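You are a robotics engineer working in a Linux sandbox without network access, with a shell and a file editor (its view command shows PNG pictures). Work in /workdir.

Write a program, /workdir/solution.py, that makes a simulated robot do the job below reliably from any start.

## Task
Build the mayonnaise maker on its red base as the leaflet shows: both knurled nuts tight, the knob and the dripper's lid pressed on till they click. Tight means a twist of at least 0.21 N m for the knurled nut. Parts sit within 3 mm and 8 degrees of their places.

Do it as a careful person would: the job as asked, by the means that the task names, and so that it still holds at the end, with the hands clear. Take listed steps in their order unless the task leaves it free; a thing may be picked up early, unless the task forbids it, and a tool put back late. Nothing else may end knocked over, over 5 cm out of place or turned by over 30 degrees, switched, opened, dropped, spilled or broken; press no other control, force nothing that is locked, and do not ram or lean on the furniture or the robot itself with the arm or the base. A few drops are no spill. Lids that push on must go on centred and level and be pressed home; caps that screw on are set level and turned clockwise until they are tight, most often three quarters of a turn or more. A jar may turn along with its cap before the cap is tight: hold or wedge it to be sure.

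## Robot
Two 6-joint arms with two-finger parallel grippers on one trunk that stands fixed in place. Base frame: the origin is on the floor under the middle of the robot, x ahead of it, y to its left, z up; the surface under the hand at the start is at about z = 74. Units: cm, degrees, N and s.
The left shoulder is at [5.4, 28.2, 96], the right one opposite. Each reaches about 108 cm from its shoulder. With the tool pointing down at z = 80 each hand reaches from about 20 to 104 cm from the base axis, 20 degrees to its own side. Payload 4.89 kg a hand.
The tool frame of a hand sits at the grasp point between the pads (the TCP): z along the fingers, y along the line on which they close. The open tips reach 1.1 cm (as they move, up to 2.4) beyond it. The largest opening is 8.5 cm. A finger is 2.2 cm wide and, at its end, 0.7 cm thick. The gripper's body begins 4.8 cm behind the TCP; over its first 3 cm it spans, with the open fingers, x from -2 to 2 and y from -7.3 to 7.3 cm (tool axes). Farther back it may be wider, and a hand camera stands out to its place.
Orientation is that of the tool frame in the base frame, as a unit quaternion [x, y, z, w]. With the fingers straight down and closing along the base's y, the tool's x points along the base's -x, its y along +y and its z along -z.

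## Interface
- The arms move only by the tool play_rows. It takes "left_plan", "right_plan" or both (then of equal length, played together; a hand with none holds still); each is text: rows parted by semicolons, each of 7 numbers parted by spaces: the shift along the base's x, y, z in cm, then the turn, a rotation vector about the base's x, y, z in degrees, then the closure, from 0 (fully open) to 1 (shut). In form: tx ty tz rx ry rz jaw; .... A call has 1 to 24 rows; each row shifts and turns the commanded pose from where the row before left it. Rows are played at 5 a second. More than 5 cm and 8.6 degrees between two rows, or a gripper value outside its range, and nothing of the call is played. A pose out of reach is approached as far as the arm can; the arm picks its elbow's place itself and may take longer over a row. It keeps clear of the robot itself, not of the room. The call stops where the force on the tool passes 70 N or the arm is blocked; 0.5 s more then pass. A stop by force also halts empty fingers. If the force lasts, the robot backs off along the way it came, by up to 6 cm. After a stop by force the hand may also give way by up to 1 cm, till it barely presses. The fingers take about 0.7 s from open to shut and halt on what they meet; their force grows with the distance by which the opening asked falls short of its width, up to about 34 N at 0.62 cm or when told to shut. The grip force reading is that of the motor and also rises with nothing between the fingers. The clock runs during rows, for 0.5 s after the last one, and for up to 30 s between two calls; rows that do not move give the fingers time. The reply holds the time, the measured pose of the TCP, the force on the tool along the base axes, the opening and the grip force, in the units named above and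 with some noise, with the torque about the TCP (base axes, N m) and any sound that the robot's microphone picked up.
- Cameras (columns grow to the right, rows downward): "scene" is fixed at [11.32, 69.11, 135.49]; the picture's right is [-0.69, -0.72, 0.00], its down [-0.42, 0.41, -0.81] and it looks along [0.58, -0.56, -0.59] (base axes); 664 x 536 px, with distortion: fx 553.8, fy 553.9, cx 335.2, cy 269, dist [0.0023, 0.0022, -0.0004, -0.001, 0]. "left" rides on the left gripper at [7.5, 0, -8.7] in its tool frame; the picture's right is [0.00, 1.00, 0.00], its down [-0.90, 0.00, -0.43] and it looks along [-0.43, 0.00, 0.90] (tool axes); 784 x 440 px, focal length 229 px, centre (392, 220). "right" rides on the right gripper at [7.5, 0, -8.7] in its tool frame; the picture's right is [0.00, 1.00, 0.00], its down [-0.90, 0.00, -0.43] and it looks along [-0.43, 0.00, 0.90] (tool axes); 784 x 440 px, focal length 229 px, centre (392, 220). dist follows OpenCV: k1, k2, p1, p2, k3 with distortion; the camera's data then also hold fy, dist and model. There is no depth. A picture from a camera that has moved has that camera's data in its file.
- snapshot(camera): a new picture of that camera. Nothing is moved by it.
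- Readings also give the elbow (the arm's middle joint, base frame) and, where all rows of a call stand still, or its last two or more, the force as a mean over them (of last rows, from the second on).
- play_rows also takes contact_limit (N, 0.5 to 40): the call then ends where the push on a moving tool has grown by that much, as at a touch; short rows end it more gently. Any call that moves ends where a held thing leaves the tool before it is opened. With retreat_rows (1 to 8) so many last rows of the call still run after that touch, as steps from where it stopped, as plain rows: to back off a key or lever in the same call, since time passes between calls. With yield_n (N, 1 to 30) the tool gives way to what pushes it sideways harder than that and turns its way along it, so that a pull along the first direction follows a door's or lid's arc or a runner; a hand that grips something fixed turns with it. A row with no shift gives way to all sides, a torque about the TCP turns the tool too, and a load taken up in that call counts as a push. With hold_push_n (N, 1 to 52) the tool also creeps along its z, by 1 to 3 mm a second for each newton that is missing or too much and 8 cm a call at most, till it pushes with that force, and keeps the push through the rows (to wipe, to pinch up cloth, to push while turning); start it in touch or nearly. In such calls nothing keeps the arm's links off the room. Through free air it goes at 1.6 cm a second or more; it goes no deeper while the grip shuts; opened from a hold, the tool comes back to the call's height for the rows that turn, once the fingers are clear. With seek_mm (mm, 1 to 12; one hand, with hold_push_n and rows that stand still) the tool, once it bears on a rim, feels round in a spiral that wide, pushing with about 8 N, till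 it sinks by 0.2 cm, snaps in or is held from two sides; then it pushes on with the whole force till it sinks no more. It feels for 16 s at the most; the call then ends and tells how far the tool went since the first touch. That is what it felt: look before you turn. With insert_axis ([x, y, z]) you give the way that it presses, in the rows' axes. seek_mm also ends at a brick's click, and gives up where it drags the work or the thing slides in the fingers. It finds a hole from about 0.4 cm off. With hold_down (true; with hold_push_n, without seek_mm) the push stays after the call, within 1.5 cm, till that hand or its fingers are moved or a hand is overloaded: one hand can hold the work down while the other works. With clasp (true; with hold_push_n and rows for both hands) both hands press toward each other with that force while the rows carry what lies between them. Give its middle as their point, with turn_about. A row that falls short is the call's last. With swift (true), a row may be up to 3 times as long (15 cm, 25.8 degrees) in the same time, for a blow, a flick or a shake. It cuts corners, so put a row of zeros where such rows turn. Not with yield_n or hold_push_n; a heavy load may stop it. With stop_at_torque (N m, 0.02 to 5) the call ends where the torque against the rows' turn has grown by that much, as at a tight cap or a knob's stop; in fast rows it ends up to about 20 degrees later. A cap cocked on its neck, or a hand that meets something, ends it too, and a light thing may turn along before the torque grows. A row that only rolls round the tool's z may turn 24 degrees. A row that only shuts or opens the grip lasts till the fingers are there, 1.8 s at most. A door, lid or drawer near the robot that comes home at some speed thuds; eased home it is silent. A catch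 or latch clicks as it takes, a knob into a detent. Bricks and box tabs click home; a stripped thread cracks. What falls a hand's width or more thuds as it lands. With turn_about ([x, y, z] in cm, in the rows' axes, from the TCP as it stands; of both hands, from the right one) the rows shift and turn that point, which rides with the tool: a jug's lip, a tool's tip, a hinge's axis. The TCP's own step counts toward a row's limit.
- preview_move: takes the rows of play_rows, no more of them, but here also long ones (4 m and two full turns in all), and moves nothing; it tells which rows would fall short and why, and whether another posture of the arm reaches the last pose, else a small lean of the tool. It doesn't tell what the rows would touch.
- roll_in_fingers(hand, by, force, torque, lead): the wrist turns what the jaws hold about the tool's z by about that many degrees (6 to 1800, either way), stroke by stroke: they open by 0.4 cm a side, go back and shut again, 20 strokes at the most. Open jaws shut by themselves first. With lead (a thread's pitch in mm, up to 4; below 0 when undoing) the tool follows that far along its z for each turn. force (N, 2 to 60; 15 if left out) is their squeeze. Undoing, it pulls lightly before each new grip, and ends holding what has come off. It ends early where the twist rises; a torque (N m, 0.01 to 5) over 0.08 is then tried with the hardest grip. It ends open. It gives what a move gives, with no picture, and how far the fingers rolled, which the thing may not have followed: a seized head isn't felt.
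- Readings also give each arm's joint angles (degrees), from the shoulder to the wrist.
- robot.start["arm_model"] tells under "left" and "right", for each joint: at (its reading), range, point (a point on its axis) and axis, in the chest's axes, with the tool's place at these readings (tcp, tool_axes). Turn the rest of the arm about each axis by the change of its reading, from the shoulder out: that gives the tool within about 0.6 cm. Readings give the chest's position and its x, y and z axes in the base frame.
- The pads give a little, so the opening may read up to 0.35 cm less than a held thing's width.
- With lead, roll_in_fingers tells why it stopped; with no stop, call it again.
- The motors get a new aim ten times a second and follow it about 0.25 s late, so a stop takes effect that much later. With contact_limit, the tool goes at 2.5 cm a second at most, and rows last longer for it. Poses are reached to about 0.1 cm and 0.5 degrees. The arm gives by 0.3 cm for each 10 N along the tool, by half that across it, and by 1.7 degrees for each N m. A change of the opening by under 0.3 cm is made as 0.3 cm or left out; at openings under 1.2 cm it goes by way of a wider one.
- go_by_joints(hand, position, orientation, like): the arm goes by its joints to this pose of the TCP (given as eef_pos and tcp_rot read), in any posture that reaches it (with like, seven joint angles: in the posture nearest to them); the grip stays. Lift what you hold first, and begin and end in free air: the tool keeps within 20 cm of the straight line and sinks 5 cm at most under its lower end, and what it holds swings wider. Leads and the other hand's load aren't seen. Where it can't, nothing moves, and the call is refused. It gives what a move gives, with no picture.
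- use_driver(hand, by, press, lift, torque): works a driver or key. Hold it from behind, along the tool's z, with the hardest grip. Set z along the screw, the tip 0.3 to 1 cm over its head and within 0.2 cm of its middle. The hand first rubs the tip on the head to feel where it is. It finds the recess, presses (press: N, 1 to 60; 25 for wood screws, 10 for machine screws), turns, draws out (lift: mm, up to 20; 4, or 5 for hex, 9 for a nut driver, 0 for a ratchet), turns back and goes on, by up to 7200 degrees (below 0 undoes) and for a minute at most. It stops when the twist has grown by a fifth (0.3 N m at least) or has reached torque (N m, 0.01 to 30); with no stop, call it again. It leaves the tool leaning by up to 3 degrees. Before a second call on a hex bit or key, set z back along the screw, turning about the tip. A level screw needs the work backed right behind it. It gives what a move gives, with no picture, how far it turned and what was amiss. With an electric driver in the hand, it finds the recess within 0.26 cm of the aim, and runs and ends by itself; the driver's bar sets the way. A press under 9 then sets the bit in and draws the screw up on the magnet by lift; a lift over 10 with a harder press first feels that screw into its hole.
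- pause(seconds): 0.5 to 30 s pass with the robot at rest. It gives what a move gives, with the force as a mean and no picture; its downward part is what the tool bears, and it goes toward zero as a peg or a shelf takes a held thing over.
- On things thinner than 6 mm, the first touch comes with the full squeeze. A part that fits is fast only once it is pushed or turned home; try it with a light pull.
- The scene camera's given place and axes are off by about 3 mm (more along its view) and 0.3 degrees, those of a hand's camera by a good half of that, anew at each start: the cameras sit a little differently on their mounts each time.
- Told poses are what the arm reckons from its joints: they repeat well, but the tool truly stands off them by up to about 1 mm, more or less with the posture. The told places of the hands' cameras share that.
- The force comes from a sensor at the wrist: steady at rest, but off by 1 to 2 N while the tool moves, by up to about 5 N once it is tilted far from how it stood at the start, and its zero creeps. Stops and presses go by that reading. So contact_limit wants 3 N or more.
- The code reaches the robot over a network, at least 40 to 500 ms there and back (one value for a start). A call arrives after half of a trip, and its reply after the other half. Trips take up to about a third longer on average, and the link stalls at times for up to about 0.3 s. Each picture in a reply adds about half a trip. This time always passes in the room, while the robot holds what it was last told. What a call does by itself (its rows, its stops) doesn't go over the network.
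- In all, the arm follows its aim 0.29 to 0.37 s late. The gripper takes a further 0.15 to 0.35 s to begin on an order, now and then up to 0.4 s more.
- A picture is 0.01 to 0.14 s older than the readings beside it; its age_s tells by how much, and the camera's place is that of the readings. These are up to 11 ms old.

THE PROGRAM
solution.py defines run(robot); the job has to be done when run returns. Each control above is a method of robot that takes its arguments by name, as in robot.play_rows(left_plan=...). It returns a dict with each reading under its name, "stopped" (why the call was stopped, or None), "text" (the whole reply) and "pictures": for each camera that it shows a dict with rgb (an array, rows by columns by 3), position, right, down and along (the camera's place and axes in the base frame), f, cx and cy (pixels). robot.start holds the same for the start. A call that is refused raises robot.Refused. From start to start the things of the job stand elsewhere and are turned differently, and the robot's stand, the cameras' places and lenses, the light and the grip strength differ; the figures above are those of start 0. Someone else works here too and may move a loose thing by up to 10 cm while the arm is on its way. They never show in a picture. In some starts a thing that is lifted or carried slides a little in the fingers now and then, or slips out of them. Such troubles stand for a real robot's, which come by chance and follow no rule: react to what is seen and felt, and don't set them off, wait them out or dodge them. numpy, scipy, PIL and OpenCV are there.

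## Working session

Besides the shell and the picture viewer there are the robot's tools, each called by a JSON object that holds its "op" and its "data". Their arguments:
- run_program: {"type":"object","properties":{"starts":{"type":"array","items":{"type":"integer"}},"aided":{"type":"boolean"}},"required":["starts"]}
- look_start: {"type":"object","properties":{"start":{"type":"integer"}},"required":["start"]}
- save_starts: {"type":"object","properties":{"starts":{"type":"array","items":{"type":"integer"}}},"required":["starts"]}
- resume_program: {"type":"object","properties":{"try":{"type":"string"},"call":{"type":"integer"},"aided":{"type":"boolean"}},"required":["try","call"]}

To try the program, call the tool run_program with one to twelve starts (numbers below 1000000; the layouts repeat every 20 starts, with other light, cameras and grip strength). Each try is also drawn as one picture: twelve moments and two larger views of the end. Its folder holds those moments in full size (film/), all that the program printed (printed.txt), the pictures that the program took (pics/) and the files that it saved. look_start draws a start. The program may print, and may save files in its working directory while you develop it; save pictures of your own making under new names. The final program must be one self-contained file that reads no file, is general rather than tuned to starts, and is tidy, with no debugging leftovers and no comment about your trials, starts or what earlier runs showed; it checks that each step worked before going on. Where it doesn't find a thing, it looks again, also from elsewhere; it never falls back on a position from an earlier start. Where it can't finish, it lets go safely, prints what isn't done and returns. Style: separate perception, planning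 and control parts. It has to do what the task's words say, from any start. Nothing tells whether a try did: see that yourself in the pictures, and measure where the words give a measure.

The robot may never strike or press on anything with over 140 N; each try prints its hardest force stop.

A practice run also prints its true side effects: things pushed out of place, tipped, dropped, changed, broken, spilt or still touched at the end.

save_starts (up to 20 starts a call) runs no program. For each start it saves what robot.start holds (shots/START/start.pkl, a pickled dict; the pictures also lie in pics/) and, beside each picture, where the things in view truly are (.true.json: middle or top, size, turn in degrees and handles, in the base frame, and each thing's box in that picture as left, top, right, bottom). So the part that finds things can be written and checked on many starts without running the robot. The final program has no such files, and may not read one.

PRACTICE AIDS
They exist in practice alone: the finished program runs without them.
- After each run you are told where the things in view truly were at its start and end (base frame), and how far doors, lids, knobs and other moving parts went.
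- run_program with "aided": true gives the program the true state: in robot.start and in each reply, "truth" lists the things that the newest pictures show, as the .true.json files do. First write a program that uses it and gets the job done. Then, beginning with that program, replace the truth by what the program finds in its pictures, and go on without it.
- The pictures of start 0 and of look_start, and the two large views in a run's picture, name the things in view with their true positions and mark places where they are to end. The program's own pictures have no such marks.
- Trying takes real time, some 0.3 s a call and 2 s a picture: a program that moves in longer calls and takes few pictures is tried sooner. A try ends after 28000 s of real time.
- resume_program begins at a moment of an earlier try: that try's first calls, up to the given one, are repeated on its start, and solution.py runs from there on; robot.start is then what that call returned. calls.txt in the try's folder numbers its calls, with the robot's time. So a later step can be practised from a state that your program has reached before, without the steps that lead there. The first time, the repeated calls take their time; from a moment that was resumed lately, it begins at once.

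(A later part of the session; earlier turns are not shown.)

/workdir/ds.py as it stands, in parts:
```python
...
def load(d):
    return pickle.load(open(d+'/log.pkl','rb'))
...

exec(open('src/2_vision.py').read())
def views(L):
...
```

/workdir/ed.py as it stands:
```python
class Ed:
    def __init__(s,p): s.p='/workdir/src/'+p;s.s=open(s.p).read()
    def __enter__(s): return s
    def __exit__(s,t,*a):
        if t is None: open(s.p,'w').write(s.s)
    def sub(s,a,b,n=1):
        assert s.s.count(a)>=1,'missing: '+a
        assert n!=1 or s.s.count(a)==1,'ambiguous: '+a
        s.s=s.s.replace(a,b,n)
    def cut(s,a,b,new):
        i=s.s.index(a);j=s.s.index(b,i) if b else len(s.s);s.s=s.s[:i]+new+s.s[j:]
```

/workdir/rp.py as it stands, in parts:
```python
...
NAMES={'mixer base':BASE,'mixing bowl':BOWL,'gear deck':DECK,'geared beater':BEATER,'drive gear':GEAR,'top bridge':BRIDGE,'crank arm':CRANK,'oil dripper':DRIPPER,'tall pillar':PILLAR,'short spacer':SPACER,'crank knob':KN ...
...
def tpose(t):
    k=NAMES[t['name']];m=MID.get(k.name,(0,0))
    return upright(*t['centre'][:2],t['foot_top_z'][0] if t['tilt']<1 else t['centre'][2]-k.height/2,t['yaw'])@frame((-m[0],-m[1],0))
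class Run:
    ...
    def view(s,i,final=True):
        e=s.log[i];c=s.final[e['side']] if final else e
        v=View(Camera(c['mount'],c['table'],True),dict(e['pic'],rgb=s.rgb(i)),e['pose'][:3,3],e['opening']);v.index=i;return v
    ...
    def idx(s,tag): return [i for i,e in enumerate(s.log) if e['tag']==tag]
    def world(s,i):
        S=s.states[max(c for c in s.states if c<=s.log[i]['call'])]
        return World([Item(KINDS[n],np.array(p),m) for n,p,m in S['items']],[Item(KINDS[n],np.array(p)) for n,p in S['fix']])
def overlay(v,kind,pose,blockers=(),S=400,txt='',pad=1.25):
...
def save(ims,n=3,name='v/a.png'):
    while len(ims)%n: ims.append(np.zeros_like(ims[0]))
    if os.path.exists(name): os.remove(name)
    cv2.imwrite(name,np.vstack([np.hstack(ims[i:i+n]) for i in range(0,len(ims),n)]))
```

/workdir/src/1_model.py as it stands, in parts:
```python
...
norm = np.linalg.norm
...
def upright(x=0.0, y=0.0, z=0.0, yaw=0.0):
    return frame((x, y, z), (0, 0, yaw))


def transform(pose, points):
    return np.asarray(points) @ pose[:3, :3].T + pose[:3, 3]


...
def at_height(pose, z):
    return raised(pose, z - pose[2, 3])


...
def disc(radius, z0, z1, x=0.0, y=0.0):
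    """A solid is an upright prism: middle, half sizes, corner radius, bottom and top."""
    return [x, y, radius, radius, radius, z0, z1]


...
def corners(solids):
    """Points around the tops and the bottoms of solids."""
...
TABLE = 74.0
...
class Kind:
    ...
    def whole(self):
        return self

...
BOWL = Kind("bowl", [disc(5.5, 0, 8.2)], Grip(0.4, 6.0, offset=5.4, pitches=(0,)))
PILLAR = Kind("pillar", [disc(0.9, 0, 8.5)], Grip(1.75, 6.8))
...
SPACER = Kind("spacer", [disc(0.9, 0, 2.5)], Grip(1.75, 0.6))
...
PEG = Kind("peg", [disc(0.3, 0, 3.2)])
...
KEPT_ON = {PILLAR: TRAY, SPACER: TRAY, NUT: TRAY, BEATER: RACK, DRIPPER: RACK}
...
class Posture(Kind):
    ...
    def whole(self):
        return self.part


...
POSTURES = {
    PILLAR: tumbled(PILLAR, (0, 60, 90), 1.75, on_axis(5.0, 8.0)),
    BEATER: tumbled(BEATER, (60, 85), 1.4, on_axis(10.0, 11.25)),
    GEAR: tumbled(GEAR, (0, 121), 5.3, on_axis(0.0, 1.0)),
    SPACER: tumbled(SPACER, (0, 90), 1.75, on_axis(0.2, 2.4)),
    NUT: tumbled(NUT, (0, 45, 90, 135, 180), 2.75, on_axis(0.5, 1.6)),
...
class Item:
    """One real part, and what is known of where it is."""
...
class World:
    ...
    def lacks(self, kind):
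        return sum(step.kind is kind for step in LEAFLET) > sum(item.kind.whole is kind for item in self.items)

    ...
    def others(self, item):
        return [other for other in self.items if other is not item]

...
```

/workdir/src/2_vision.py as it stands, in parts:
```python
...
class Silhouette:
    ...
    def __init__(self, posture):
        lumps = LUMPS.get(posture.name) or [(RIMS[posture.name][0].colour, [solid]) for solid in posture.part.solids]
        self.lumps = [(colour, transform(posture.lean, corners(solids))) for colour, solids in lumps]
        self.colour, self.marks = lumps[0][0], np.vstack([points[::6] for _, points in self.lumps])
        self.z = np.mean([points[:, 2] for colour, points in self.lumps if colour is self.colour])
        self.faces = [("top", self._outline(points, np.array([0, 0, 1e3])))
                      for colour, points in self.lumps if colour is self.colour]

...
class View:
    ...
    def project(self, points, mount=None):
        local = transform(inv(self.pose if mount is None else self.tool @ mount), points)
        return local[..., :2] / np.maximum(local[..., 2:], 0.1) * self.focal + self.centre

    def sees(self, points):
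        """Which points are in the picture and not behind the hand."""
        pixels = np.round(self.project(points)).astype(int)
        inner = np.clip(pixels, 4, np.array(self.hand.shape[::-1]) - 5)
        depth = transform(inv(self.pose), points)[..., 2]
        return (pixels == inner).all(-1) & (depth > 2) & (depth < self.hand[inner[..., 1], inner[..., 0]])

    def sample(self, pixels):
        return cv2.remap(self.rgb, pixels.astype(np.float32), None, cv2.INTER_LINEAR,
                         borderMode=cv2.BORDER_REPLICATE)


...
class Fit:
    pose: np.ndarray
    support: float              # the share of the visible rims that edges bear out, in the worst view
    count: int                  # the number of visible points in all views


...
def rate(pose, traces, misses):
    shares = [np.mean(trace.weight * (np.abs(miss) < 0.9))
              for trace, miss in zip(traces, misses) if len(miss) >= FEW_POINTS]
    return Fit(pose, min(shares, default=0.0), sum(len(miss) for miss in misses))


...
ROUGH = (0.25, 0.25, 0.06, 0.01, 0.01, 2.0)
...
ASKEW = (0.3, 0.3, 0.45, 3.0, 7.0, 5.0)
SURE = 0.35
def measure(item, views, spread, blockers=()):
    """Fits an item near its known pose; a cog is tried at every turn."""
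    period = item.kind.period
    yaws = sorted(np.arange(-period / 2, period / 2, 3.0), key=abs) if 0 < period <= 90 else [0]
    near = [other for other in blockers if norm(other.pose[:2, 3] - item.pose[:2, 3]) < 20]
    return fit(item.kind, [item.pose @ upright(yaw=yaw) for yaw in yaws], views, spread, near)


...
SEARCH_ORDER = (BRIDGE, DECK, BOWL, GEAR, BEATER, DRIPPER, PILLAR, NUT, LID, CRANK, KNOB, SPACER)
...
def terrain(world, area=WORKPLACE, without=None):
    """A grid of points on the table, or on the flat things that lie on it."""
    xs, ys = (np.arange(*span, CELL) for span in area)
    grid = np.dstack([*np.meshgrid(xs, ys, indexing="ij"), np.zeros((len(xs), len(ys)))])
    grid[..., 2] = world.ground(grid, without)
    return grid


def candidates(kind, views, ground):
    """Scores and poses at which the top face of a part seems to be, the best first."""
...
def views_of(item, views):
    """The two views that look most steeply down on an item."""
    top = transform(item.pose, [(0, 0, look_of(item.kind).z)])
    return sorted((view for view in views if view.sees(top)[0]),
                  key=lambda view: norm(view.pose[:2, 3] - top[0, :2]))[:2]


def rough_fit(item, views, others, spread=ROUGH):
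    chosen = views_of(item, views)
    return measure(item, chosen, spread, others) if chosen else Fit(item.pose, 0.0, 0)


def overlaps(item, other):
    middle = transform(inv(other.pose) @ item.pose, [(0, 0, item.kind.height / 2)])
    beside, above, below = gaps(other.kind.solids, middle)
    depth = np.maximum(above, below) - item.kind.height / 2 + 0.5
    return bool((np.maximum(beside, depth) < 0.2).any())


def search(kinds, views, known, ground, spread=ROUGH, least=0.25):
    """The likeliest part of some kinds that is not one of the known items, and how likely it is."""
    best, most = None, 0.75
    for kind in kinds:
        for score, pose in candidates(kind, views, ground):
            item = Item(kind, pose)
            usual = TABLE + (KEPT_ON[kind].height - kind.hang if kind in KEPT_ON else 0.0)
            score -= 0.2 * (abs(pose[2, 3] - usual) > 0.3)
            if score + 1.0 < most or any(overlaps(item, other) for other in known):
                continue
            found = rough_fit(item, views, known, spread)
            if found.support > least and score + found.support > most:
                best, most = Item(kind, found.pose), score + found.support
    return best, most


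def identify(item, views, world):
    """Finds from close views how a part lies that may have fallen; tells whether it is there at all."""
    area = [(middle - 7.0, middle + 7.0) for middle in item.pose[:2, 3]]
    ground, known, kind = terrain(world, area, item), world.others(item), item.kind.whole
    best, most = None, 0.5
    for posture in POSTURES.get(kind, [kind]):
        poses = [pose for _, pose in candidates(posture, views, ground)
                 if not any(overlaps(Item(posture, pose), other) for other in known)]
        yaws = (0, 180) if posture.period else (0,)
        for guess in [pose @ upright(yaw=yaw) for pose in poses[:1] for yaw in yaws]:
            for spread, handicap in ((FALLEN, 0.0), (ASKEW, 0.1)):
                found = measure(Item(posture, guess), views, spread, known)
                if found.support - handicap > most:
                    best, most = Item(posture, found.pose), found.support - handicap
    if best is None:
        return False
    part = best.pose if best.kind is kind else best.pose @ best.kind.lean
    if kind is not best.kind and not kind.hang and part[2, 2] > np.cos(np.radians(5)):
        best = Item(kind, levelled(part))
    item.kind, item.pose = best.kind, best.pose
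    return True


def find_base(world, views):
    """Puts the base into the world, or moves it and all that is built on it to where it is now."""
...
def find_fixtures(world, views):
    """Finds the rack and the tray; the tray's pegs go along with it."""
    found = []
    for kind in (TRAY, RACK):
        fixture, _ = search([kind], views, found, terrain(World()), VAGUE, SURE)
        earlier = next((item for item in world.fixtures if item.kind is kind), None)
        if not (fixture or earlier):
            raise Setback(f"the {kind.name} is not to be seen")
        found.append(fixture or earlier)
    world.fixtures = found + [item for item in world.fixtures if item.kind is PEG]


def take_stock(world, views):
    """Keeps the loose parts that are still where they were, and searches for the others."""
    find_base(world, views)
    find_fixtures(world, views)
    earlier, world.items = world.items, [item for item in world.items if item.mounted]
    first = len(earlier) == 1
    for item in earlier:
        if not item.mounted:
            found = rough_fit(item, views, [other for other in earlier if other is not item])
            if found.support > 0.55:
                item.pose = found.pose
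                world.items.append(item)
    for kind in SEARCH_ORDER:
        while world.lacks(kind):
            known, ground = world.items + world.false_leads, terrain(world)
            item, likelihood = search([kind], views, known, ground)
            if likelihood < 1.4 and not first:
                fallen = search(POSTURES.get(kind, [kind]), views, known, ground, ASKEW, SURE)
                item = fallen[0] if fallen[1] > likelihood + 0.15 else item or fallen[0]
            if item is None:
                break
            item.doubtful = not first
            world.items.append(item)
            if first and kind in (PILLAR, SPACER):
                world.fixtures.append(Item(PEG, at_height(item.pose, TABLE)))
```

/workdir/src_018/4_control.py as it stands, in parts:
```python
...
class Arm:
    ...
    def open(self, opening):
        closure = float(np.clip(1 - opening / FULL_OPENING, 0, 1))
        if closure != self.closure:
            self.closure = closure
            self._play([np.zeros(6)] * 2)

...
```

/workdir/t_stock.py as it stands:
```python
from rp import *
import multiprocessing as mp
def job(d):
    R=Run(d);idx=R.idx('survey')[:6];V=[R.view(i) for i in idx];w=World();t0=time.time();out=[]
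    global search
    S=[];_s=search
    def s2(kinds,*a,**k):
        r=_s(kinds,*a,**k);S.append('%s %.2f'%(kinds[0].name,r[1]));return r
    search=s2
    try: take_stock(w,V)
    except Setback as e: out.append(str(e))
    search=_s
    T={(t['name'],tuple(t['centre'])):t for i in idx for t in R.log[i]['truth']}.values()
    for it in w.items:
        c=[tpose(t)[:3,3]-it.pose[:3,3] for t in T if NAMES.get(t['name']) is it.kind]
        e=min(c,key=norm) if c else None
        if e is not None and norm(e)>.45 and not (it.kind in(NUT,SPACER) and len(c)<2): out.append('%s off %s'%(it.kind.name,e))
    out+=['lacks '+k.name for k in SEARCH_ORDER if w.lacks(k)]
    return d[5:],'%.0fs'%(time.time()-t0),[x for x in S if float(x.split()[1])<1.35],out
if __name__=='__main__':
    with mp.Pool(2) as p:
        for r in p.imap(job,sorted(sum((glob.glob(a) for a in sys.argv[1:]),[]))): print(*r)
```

```bash
cd /workdir && python3 - <<'E'
from ed import Ed
with Ed('2_vision.py') as e:
    e.sub('''            usual = TABLE + (KEPT_ON[kind].height - kind.hang if kind in KEPT_ON else 0.0)
            score -= 0.2 * (abs(pose[2, 3] - usual) > 0.3)
''','')
    e.sub('''    support: float              # the share of the visible rims that edges bear out, in the worst view
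    count: int                  # the number of visible points in all views
''','''    shares: list                # for each view, the share of the visible rims that edges bear out
    count: int                  # the number of visible points in all views

    @property
    def support(self):
        return min(self.shares, default=0.0)

    @property
    def mean_support(self):
        return sum(self.shares) / max(len(self.shares), 1)
''')
    e.sub("Fit(pose, min(shares, default=0.0), sum(","Fit(pose, shares, sum(")
    e.sub("Fit(item.pose, 0.0, 0)","Fit(item.pose, [], 0)")
    e.cut('def search(','def identify','''def search(kinds, views, known, ground, spread=ROUGH, level=None):
    """The likeliest part of some kinds that is not one of the known items, and how likely it is."""
    best, most = None, 0.9
    for kind in kinds:
        for score, pose in candidates(kind, views, ground):
            item = Item(kind, pose)
            if (score + 1.0 < most or any(overlaps(item, other) for other in known)
                    or level is not None and abs(pose[2, 3] + kind.hang - level) > 0.5):
                continue
            found = rough_fit(item, views, known, spread)
            if found.mean_support > SURE and score + found.mean_support > most:
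                best, most = Item(kind, found.pose), score + found.mean_support
    return best, most


''')
    e.sub("VAGUE, SURE)","VAGUE)")
    e.cut('def take_stock',None,'''def find_part(world, views, kind, tidy):
    """Searches for a part as it is laid out at first, or else in any place and posture."""
    known, ground = world.items + world.false_leads, terrain(world)
    if tidy:
        return search([kind], views, known, ground, level=TABLE + (KEPT_ON[kind].height if kind in KEPT_ON else 0))[0]
    standing, likelihood = search([kind], views, known, ground)
    if likelihood > 1.45:
        return standing
    fallen, other_likelihood = search(POSTURES.get(kind, [kind]), views, known, ground, ASKEW)
    return fallen if standing is None or other_likelihood > likelihood + 0.15 else standing


def take_stock(world, views):
    """Keeps the loose parts that are still where they were, and searches for the others."""
    find_base(world, views)
    find_fixtures(world, views)
    earlier, world.items = world.items, [item for item in world.items if item.mounted]
    for item in earlier:
        if not item.mounted:
            found = rough_fit(item, views, [other for other in earlier if other is not item])
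            if found.mean_support > 0.55:
                item.pose = found.pose
                world.items.append(item)
    for tidy in (True, False) if len(earlier) == 1 else (False,):
        for kind in SEARCH_ORDER:
            while world.lacks(kind) and (item := find_part(world, views, kind, tidy)):
                item.doubtful = not tidy
                world.items.append(item)
                if tidy and kind in (PILLAR, SPACER):
                    world.fixtures.append(Item(PEG, at_height(item.pose, TABLE)))
''')
E
OMP_NUM_THREADS=1 timeout 560 python3 t_stock.py 'runs/018*' 'runs/021*' 'runs/013*' | grep -v '\[\] \[\]'
```

```text
multiprocessing.pool.RemoteTraceback: 
"""
Traceback (most recent call last):
  File "/workdir/t_stock.py", line 4, in job
    R=Run(d);idx=R.idx('survey')[:6];V=[R.view(i) for i in idx];w=World();t0=time.time();out=[]
  File "/workdir/rp.py", line 13, in __init__
    s.d=d;P=pickle.load(open(d+'/log.pkl','rb'));s.log=P['log'];s.states=P['states'] or {}
                                                       ~^^^^^^^
TypeError: list indices must be integers or slices, not str
"""

The above exception was the direct cause of the following exception:

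Traceback (most recent call last):
  File "/workdir/t_stock.py", line 22, in <module>
    for r in p.imap(job,sorted(sum((glob.glob(a) for a in sys.argv[1:]),[]))): print(*r)
             ~~~~~~^^^^^^^^^^^^^^^^^^^^^^^^^^^^^^^^^^^^^^^^^^^^^^^^^^^^^^^^^^
TypeError: list indices must be integers or slices, not str
```

```bash
cd /workdir && OMP_NUM_THREADS=1 timeout 280 python3 t_stock.py 'runs/018*' 'runs/021*' | grep -v '\[\] \[\]'
cat > t_fall.py <<'E'
from rp import *
import multiprocessing as mp,json
def wholepose(it): return it.pose if it.kind is it.kind.whole else it.pose@it.kind.lean
def centre(it):
    c=corners(it.kind.whole.solids);return transform(wholepose(it),(c.min(0)+c.max(0))/2)
def tilt(it): return np.degrees(np.arccos(np.clip(wholepose(it)[2,2],-1,1)))
def job(d):
    R=Run(d);V0=[R.view(i) for i in R.idx('survey')[:6]];w0=World();take_stock(w0,V0);out=[];ims=[]
    sw=R.idx('sweep');V=[R.view(i) for i in sw]
    T=list({(t['name'],tuple(t['centre'])):t for i in sw for t in R.log[i]['truth'] if t['name'] in NAMES}.values())
    for i,e in enumerate(R.log):
        t=e.get('target')
        if not t or t['tilt']<3: continue
        k=NAMES[t['name']];c=np.array(t['centre'])
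        w=World([],w0.fixtures)
        for u in T:
            if u['name']==t['name'] and norm(c-u['centre'])<.5: continue
            ku=NAMES[u['name']]
            if u['tilt']<8: w.items.append(Item(ku,tpose(u)))
            else: w.items.append(Item(Kind('x',[disc(max(u['size'])/2 if ku is BOWL else 1.2,0,2.5)]),upright(*u['centre'][:2],u['centre'][2]-1.2)))
        t0=time.time();it=find_part(w,V,k,False);s='%s %s t%d: '%(d[-2:],k.name,t['tilt'])
        s+='search %s t%.0f'%(centre(it)-c,tilt(it)) if it else 'NOT FOUND'
        it=Item(k,upright(*c));w.items.append(it);vs=[R.view(i)]+views_of(it,V)
        ok=identify(it,vs,w)
        s+=' | ident %s t%.0f'%(centre(it)-c,tilt(it)) if ok else ' | NO IDENT'
        if ok: s+=' %s'%np.array(measure(it,vs,(.01,)*6,w.others(it)).shares)
        out.append(s+' %.0fs'%(time.time()-t0));ims.append(overlay(vs[0],it.kind,it.pose,S=170,txt=s[:16]))
    return out,ims
if __name__=='__main__':
    I=[]
    with mp.Pool(2) as p:
        for o,ims in p.imap(job,sorted(sum((glob.glob(a) for a in sys.argv[1:]),[]))): print(*o,sep='\n',flush=True);I+=ims
    save(I,7)
E
OMP_NUM_THREADS=1 timeout 290 python3 t_fall.py 'runs/021*'
```

```text
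46 bowl t175: NOT FOUND | NO IDENT 2s
46 crank t97: search [-0.19  0.04  0.3 ] t96 | ident [-0.12 -0.01  0.19] t98 [0.95 0.82 0.74] 18s
46 spacer t90: search [-24.14  27.85  -0.56] t1 | NO IDENT 4s
46 lid t55: search [-8.34 -2.7   1.1 ] t178 | NO IDENT 11s
47 beater t85: search [-0.1   0.18  0.1 ] t84 | ident [-0.14  0.17  0.16] t86 [0.76 0.65 0.84] 5smultiprocessing.pool.RemoteTraceback: 
"""
Traceback (most recent call last):
  File "/workdir/t_fall.py", line 21, in job
    t0=time.time();it=find_part(w,V,k,False);s='%s %s t%d: '%(d[-2:],k.name,t['tilt'])
                      ~~~~~~~~~^^^^^^^^^^^^^
  File "<string>", line 601, in find_part
  File "<string>", line 526, in search
  File "<string>", line 493, in candidates
  File "<string>", line 175, in look_of
  File "<string>", line 146, in __init__
ValueError: setting an array element with a sequence. The requested array has an inhomogeneous shape after 1 dimensions. The detected shape was (2,) + inhomogeneous part.
"""

The above exception was the direct cause of the following exception:

Traceback (most recent call last):
  File "/workdir/t_fall.py", line 32, in <module>
    for o,ims in p.imap(job,sorted(sum((glob.glob(a) for a in sys.argv[1:]),[]))): print(*o,sep='\n',flush=True);I+=ims
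                 ~~~~~~^^^^^^^^^^^^^^^^^^^^^^^^^^^^^^^^^^^^^^^^^^^^^^^^^^^^^^^^^^
ValueError: setting an array element with a sequence. The requested array has an inhomogeneous shape after 1 dimensions. The detected shape was (2,) + inhomogeneous part.
```

```bash
cd /workdir && python3 - <<'E'
from ed import Ed
with Ed('2_vision.py') as e:
    e.sub("np.mean([points[:, 2] for colour, points in self.lumps if colour is self.colour])","np.mean([points[:, 2].mean() for colour, points in self.lumps if colour is self.colour])")
E
OMP_NUM_THREADS=1 timeout 560 python3 t_fall.py 'runs/021*'
```

```text
46 bowl t175: NOT FOUND | NO IDENT 2s
46 crank t97: search [-0.19  0.04  0.3 ] t96 | ident [-0.12 -0.01  0.19] t98 [0.95 0.82 0.74] 19s
46 spacer t90: search [-24.14  27.85  -0.56] t1 | NO IDENT 4s
46 lid t55: search [-8.34 -2.7   1.1 ] t178 | NO IDENT 11s
47 beater t85: search [-0.1   0.18  0.1 ] t84 | ident [-0.14  0.17  0.16] t86 [0.76 0.65 0.84] 6s
48 beater t85: search [-0.02 -0.03  0.09] t85 | ident [ 0.01 -0.01  0.08] t85 [0.88 0.93 0.95] 5s
48 crank t90: search [40.4   2.34  0.02] t163 | ident [-0.03  0.04  0.06] t90 [0.87 0.56 0.5 ] 19s
48 knob t86: search [-0.04  0.07  0.02] t91 | ident [-0.02  0.06  0.03] t88 [0.91 0.78 0.95] 4s
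48 lid t180: search [ 0.04  0.01 -0.77] t1 | NO IDENT 10s
49 beater t56: search [-0.01  0.04  0.06] t56 | ident [-0.01  0.05  0.09] t56 [0.68 0.76 0.71] 4s
49 bridge t180: search [0.04 0.01 0.05] t0 | ident [0.03 0.03 0.04] t0 [0.99 0.97 0.95] 2s
49 crank t69: search [  2.15 -10.6   -0.61] t160 | NO IDENT 15s
49 pillar t90: search [20.54 27.88 -0.59] t87 | ident [ 0.04 -0.1   0.29] t89 [0.62 0.64 0.74] 6s
49 knob t87: search [-0.08 -0.04  0.  ] t91 | ident [-0.07 -0.04  0.02] t88 [0.86 0.76 0.9 ] 4s
50 lid t180: search [ 4.52 18.57 -0.01] t0 | NO IDENT 9s
51 beater t85: search [-0.03  0.    0.1 ] t83 | ident [-0.02  0.01  0.07] t84 [0.76 0.9  0.87] 4s
52 bowl t174: NOT FOUND | NO IDENT 2s
52 spacer t90: search [-0.02 -0.    0.22] t87 | ident [-0.05 -0.01  0.14] t90 [0.79 0.83 0.89] 3s
53 lid t5: search [-0.12 -0.11  0.23] t0 | ident [-0.04 -0.06  1.01] t135 [0.73 0.85 0.86] 2s
54 beater t85: search [-0.16  0.05  0.02] t84 | ident [-0.12  0.06  0.04] t85 [0.85 0.86 0.87] 4s
54 dripper t90: search [ 0.   -0.04 -0.03] t87 | ident [-0.01 -0.01  0.01] t90 [0.88 0.84 0.8 ] 4s
54 pillar t76: search [16.67 19.25 -0.7 ] t86 | ident [ 0.23  0.04 -0.84] t90 [0.41 0.26 0.54] 6s
54 pillar t84: search [22.77  0.75 -1.7 ] t86 | ident [-0.   -0.04  0.36] t86 [0.68 0.81 0.62] 6s
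54 spacer t90: search [-14.87  31.72   0.67] t1 | ident [ 0.02 -0.    0.12] t90 [0.73 0.64 0.79] 3s
55 bowl t170: NOT FOUND | NO IDENT 2s
55 beater t85: search [-0.05 -0.09 -0.03] t83 | ident [-0.07 -0.09  0.02] t84 [0.63 0.9  0.82] 4s
55 gear t121: search [ 0.01 -0.02  0.39] t119 | ident [ 0.03 -0.03  0.25] t119 [0.67 0.53 0.66] 5s
55 crank t166: search [ 1.78 42.43  0.37] t8 | ident [-0.07 -0.12  0.37] t161 [0.94 0.76 0.65] 16s
```

View /workdir/v/a.png

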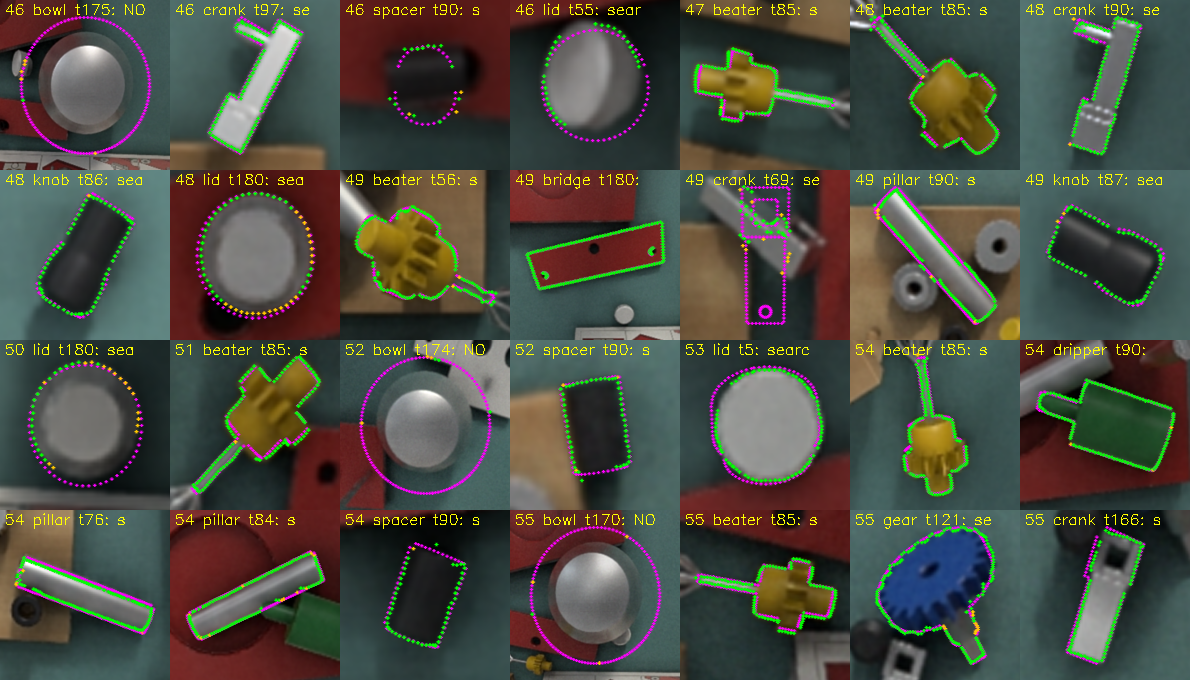

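```bash
cd /workdir && cat > t_tmp.py <<'E'
from rp import *
ims=[]
for d in ['021_start46','021_start49','021_start52']:
    R=Run('runs/'+d);V=[R.view(i) for i in R.idx('sweep')]
    xs,ys=np.arange(15,115,.25),np.arange(-65,75,.25);G=np.dstack([*np.meshgrid(xs,ys,indexing='ij'),np.full((len(xs),len(ys)),74.)])
    tot=0;W=1e-6
    for v in V:
        r=v.pose[:3,3]-G;w=v.sees(G)*(r[...,2]/norm(r,axis=-1))**14;tot=tot+w[...,None]*v.sample(v.project(G));W=W+w
    im=np.clip(tot/W[...,None]*100,0,255).astype(np.uint8)[::-1,::-1,::-1].copy()
    for x in range(20,115,10): cv2.putText(im,str(x),(2,int((115-x)*4)),0,.4,(0,255,255),1);cv2.line(im,(20,int((115-x)*4)),(30,int((115-x)*4)),(0,255,255))
    for y in range(-60,75,20): cv2.putText(im,'|'+str(y),(int((75-y)*4),12),0,.4,(0,255,255),1)
    ims.append(im)
save(ims[:2],2)
for d in sorted(glob.glob('runs/018*')):
    R=Run(d);v=R.view(R.idx('survey')[2]);xs=np.arange(90,110,.2);c=v.sample(v.project(np.c_[xs,xs*0-32,xs*0+74][None]))[0]
    print(v.pose[:3,3].round(0),xs[np.argmax(c[:,0]/c[:,1]>.9)].round(1),end='; ')
E
python3 t_tmp.py; python3 -c "
import pickle;s=pickle.load(open('/workdir/shots/0/start.pkl','rb'));print([(j['at'],j['range']) for j in s['arm_model']['right']['joints']] if 'joints' in s['arm_model']['right'] else s['arm_model']['right'])"
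```

```text
[ 58.  10. 110.] 90.0; [ 58.  10. 110.] 90.0; [ 58.  10. 110.] 104.2; [ 58.  10. 110.] 105.2; [ 58.  10. 110.] 102.8; [ 58.  10. 110.] 93.2; [ 58.  10. 110.] 102.6; [ 58.  10. 110.] 104.6; [ 58.  10. 110.] 104.0; [ 58.  10. 110.] 104.6; [ 58.  10. 110.] 95.4; [ 58.  10. 110.] 94.4; {'at': [4.92, 3.09, 0.0, 101.68, 104.8, 89.99, 4.92], 'range': [[-170.0, 170.0], [-95.0, 112.0], [0.0, 0.0], [2.0, 164.0], [-66.0, 273.0], [-170.0, 170.0], [-175.0, 175.0]], 'point': [[6.0, -42.0, 0.0], [4.82, -28.25, 0.0], [4.82, -28.25, 0.0], [8.22, -41.11, 42.44], [45.99, -37.86, 32.45], [44.9, -25.2, 32.45], [54.87, -24.34, 22.45]], 'axis': [[0.0, 0.0, 1.0], [-0.0858, 0.9963, 0.0], [0.0, 0.0, 0.0], [-0.0858, 0.9963, 0.0], [0.0858, -0.9963, 0.0], [-0.9963, -0.0858, -0.0006], [0.0006, 0.0003, -1.0]], 'slides': [False, False, False, False, False, False, False], 'tcp': [54.87, -24.34, 8.25], 'tool_axes': [[-1.0, -0.0001, -0.0006], [-0.0001, 1.0, 0.0003], [0.0006, 0.0003, -1.0]]}
```

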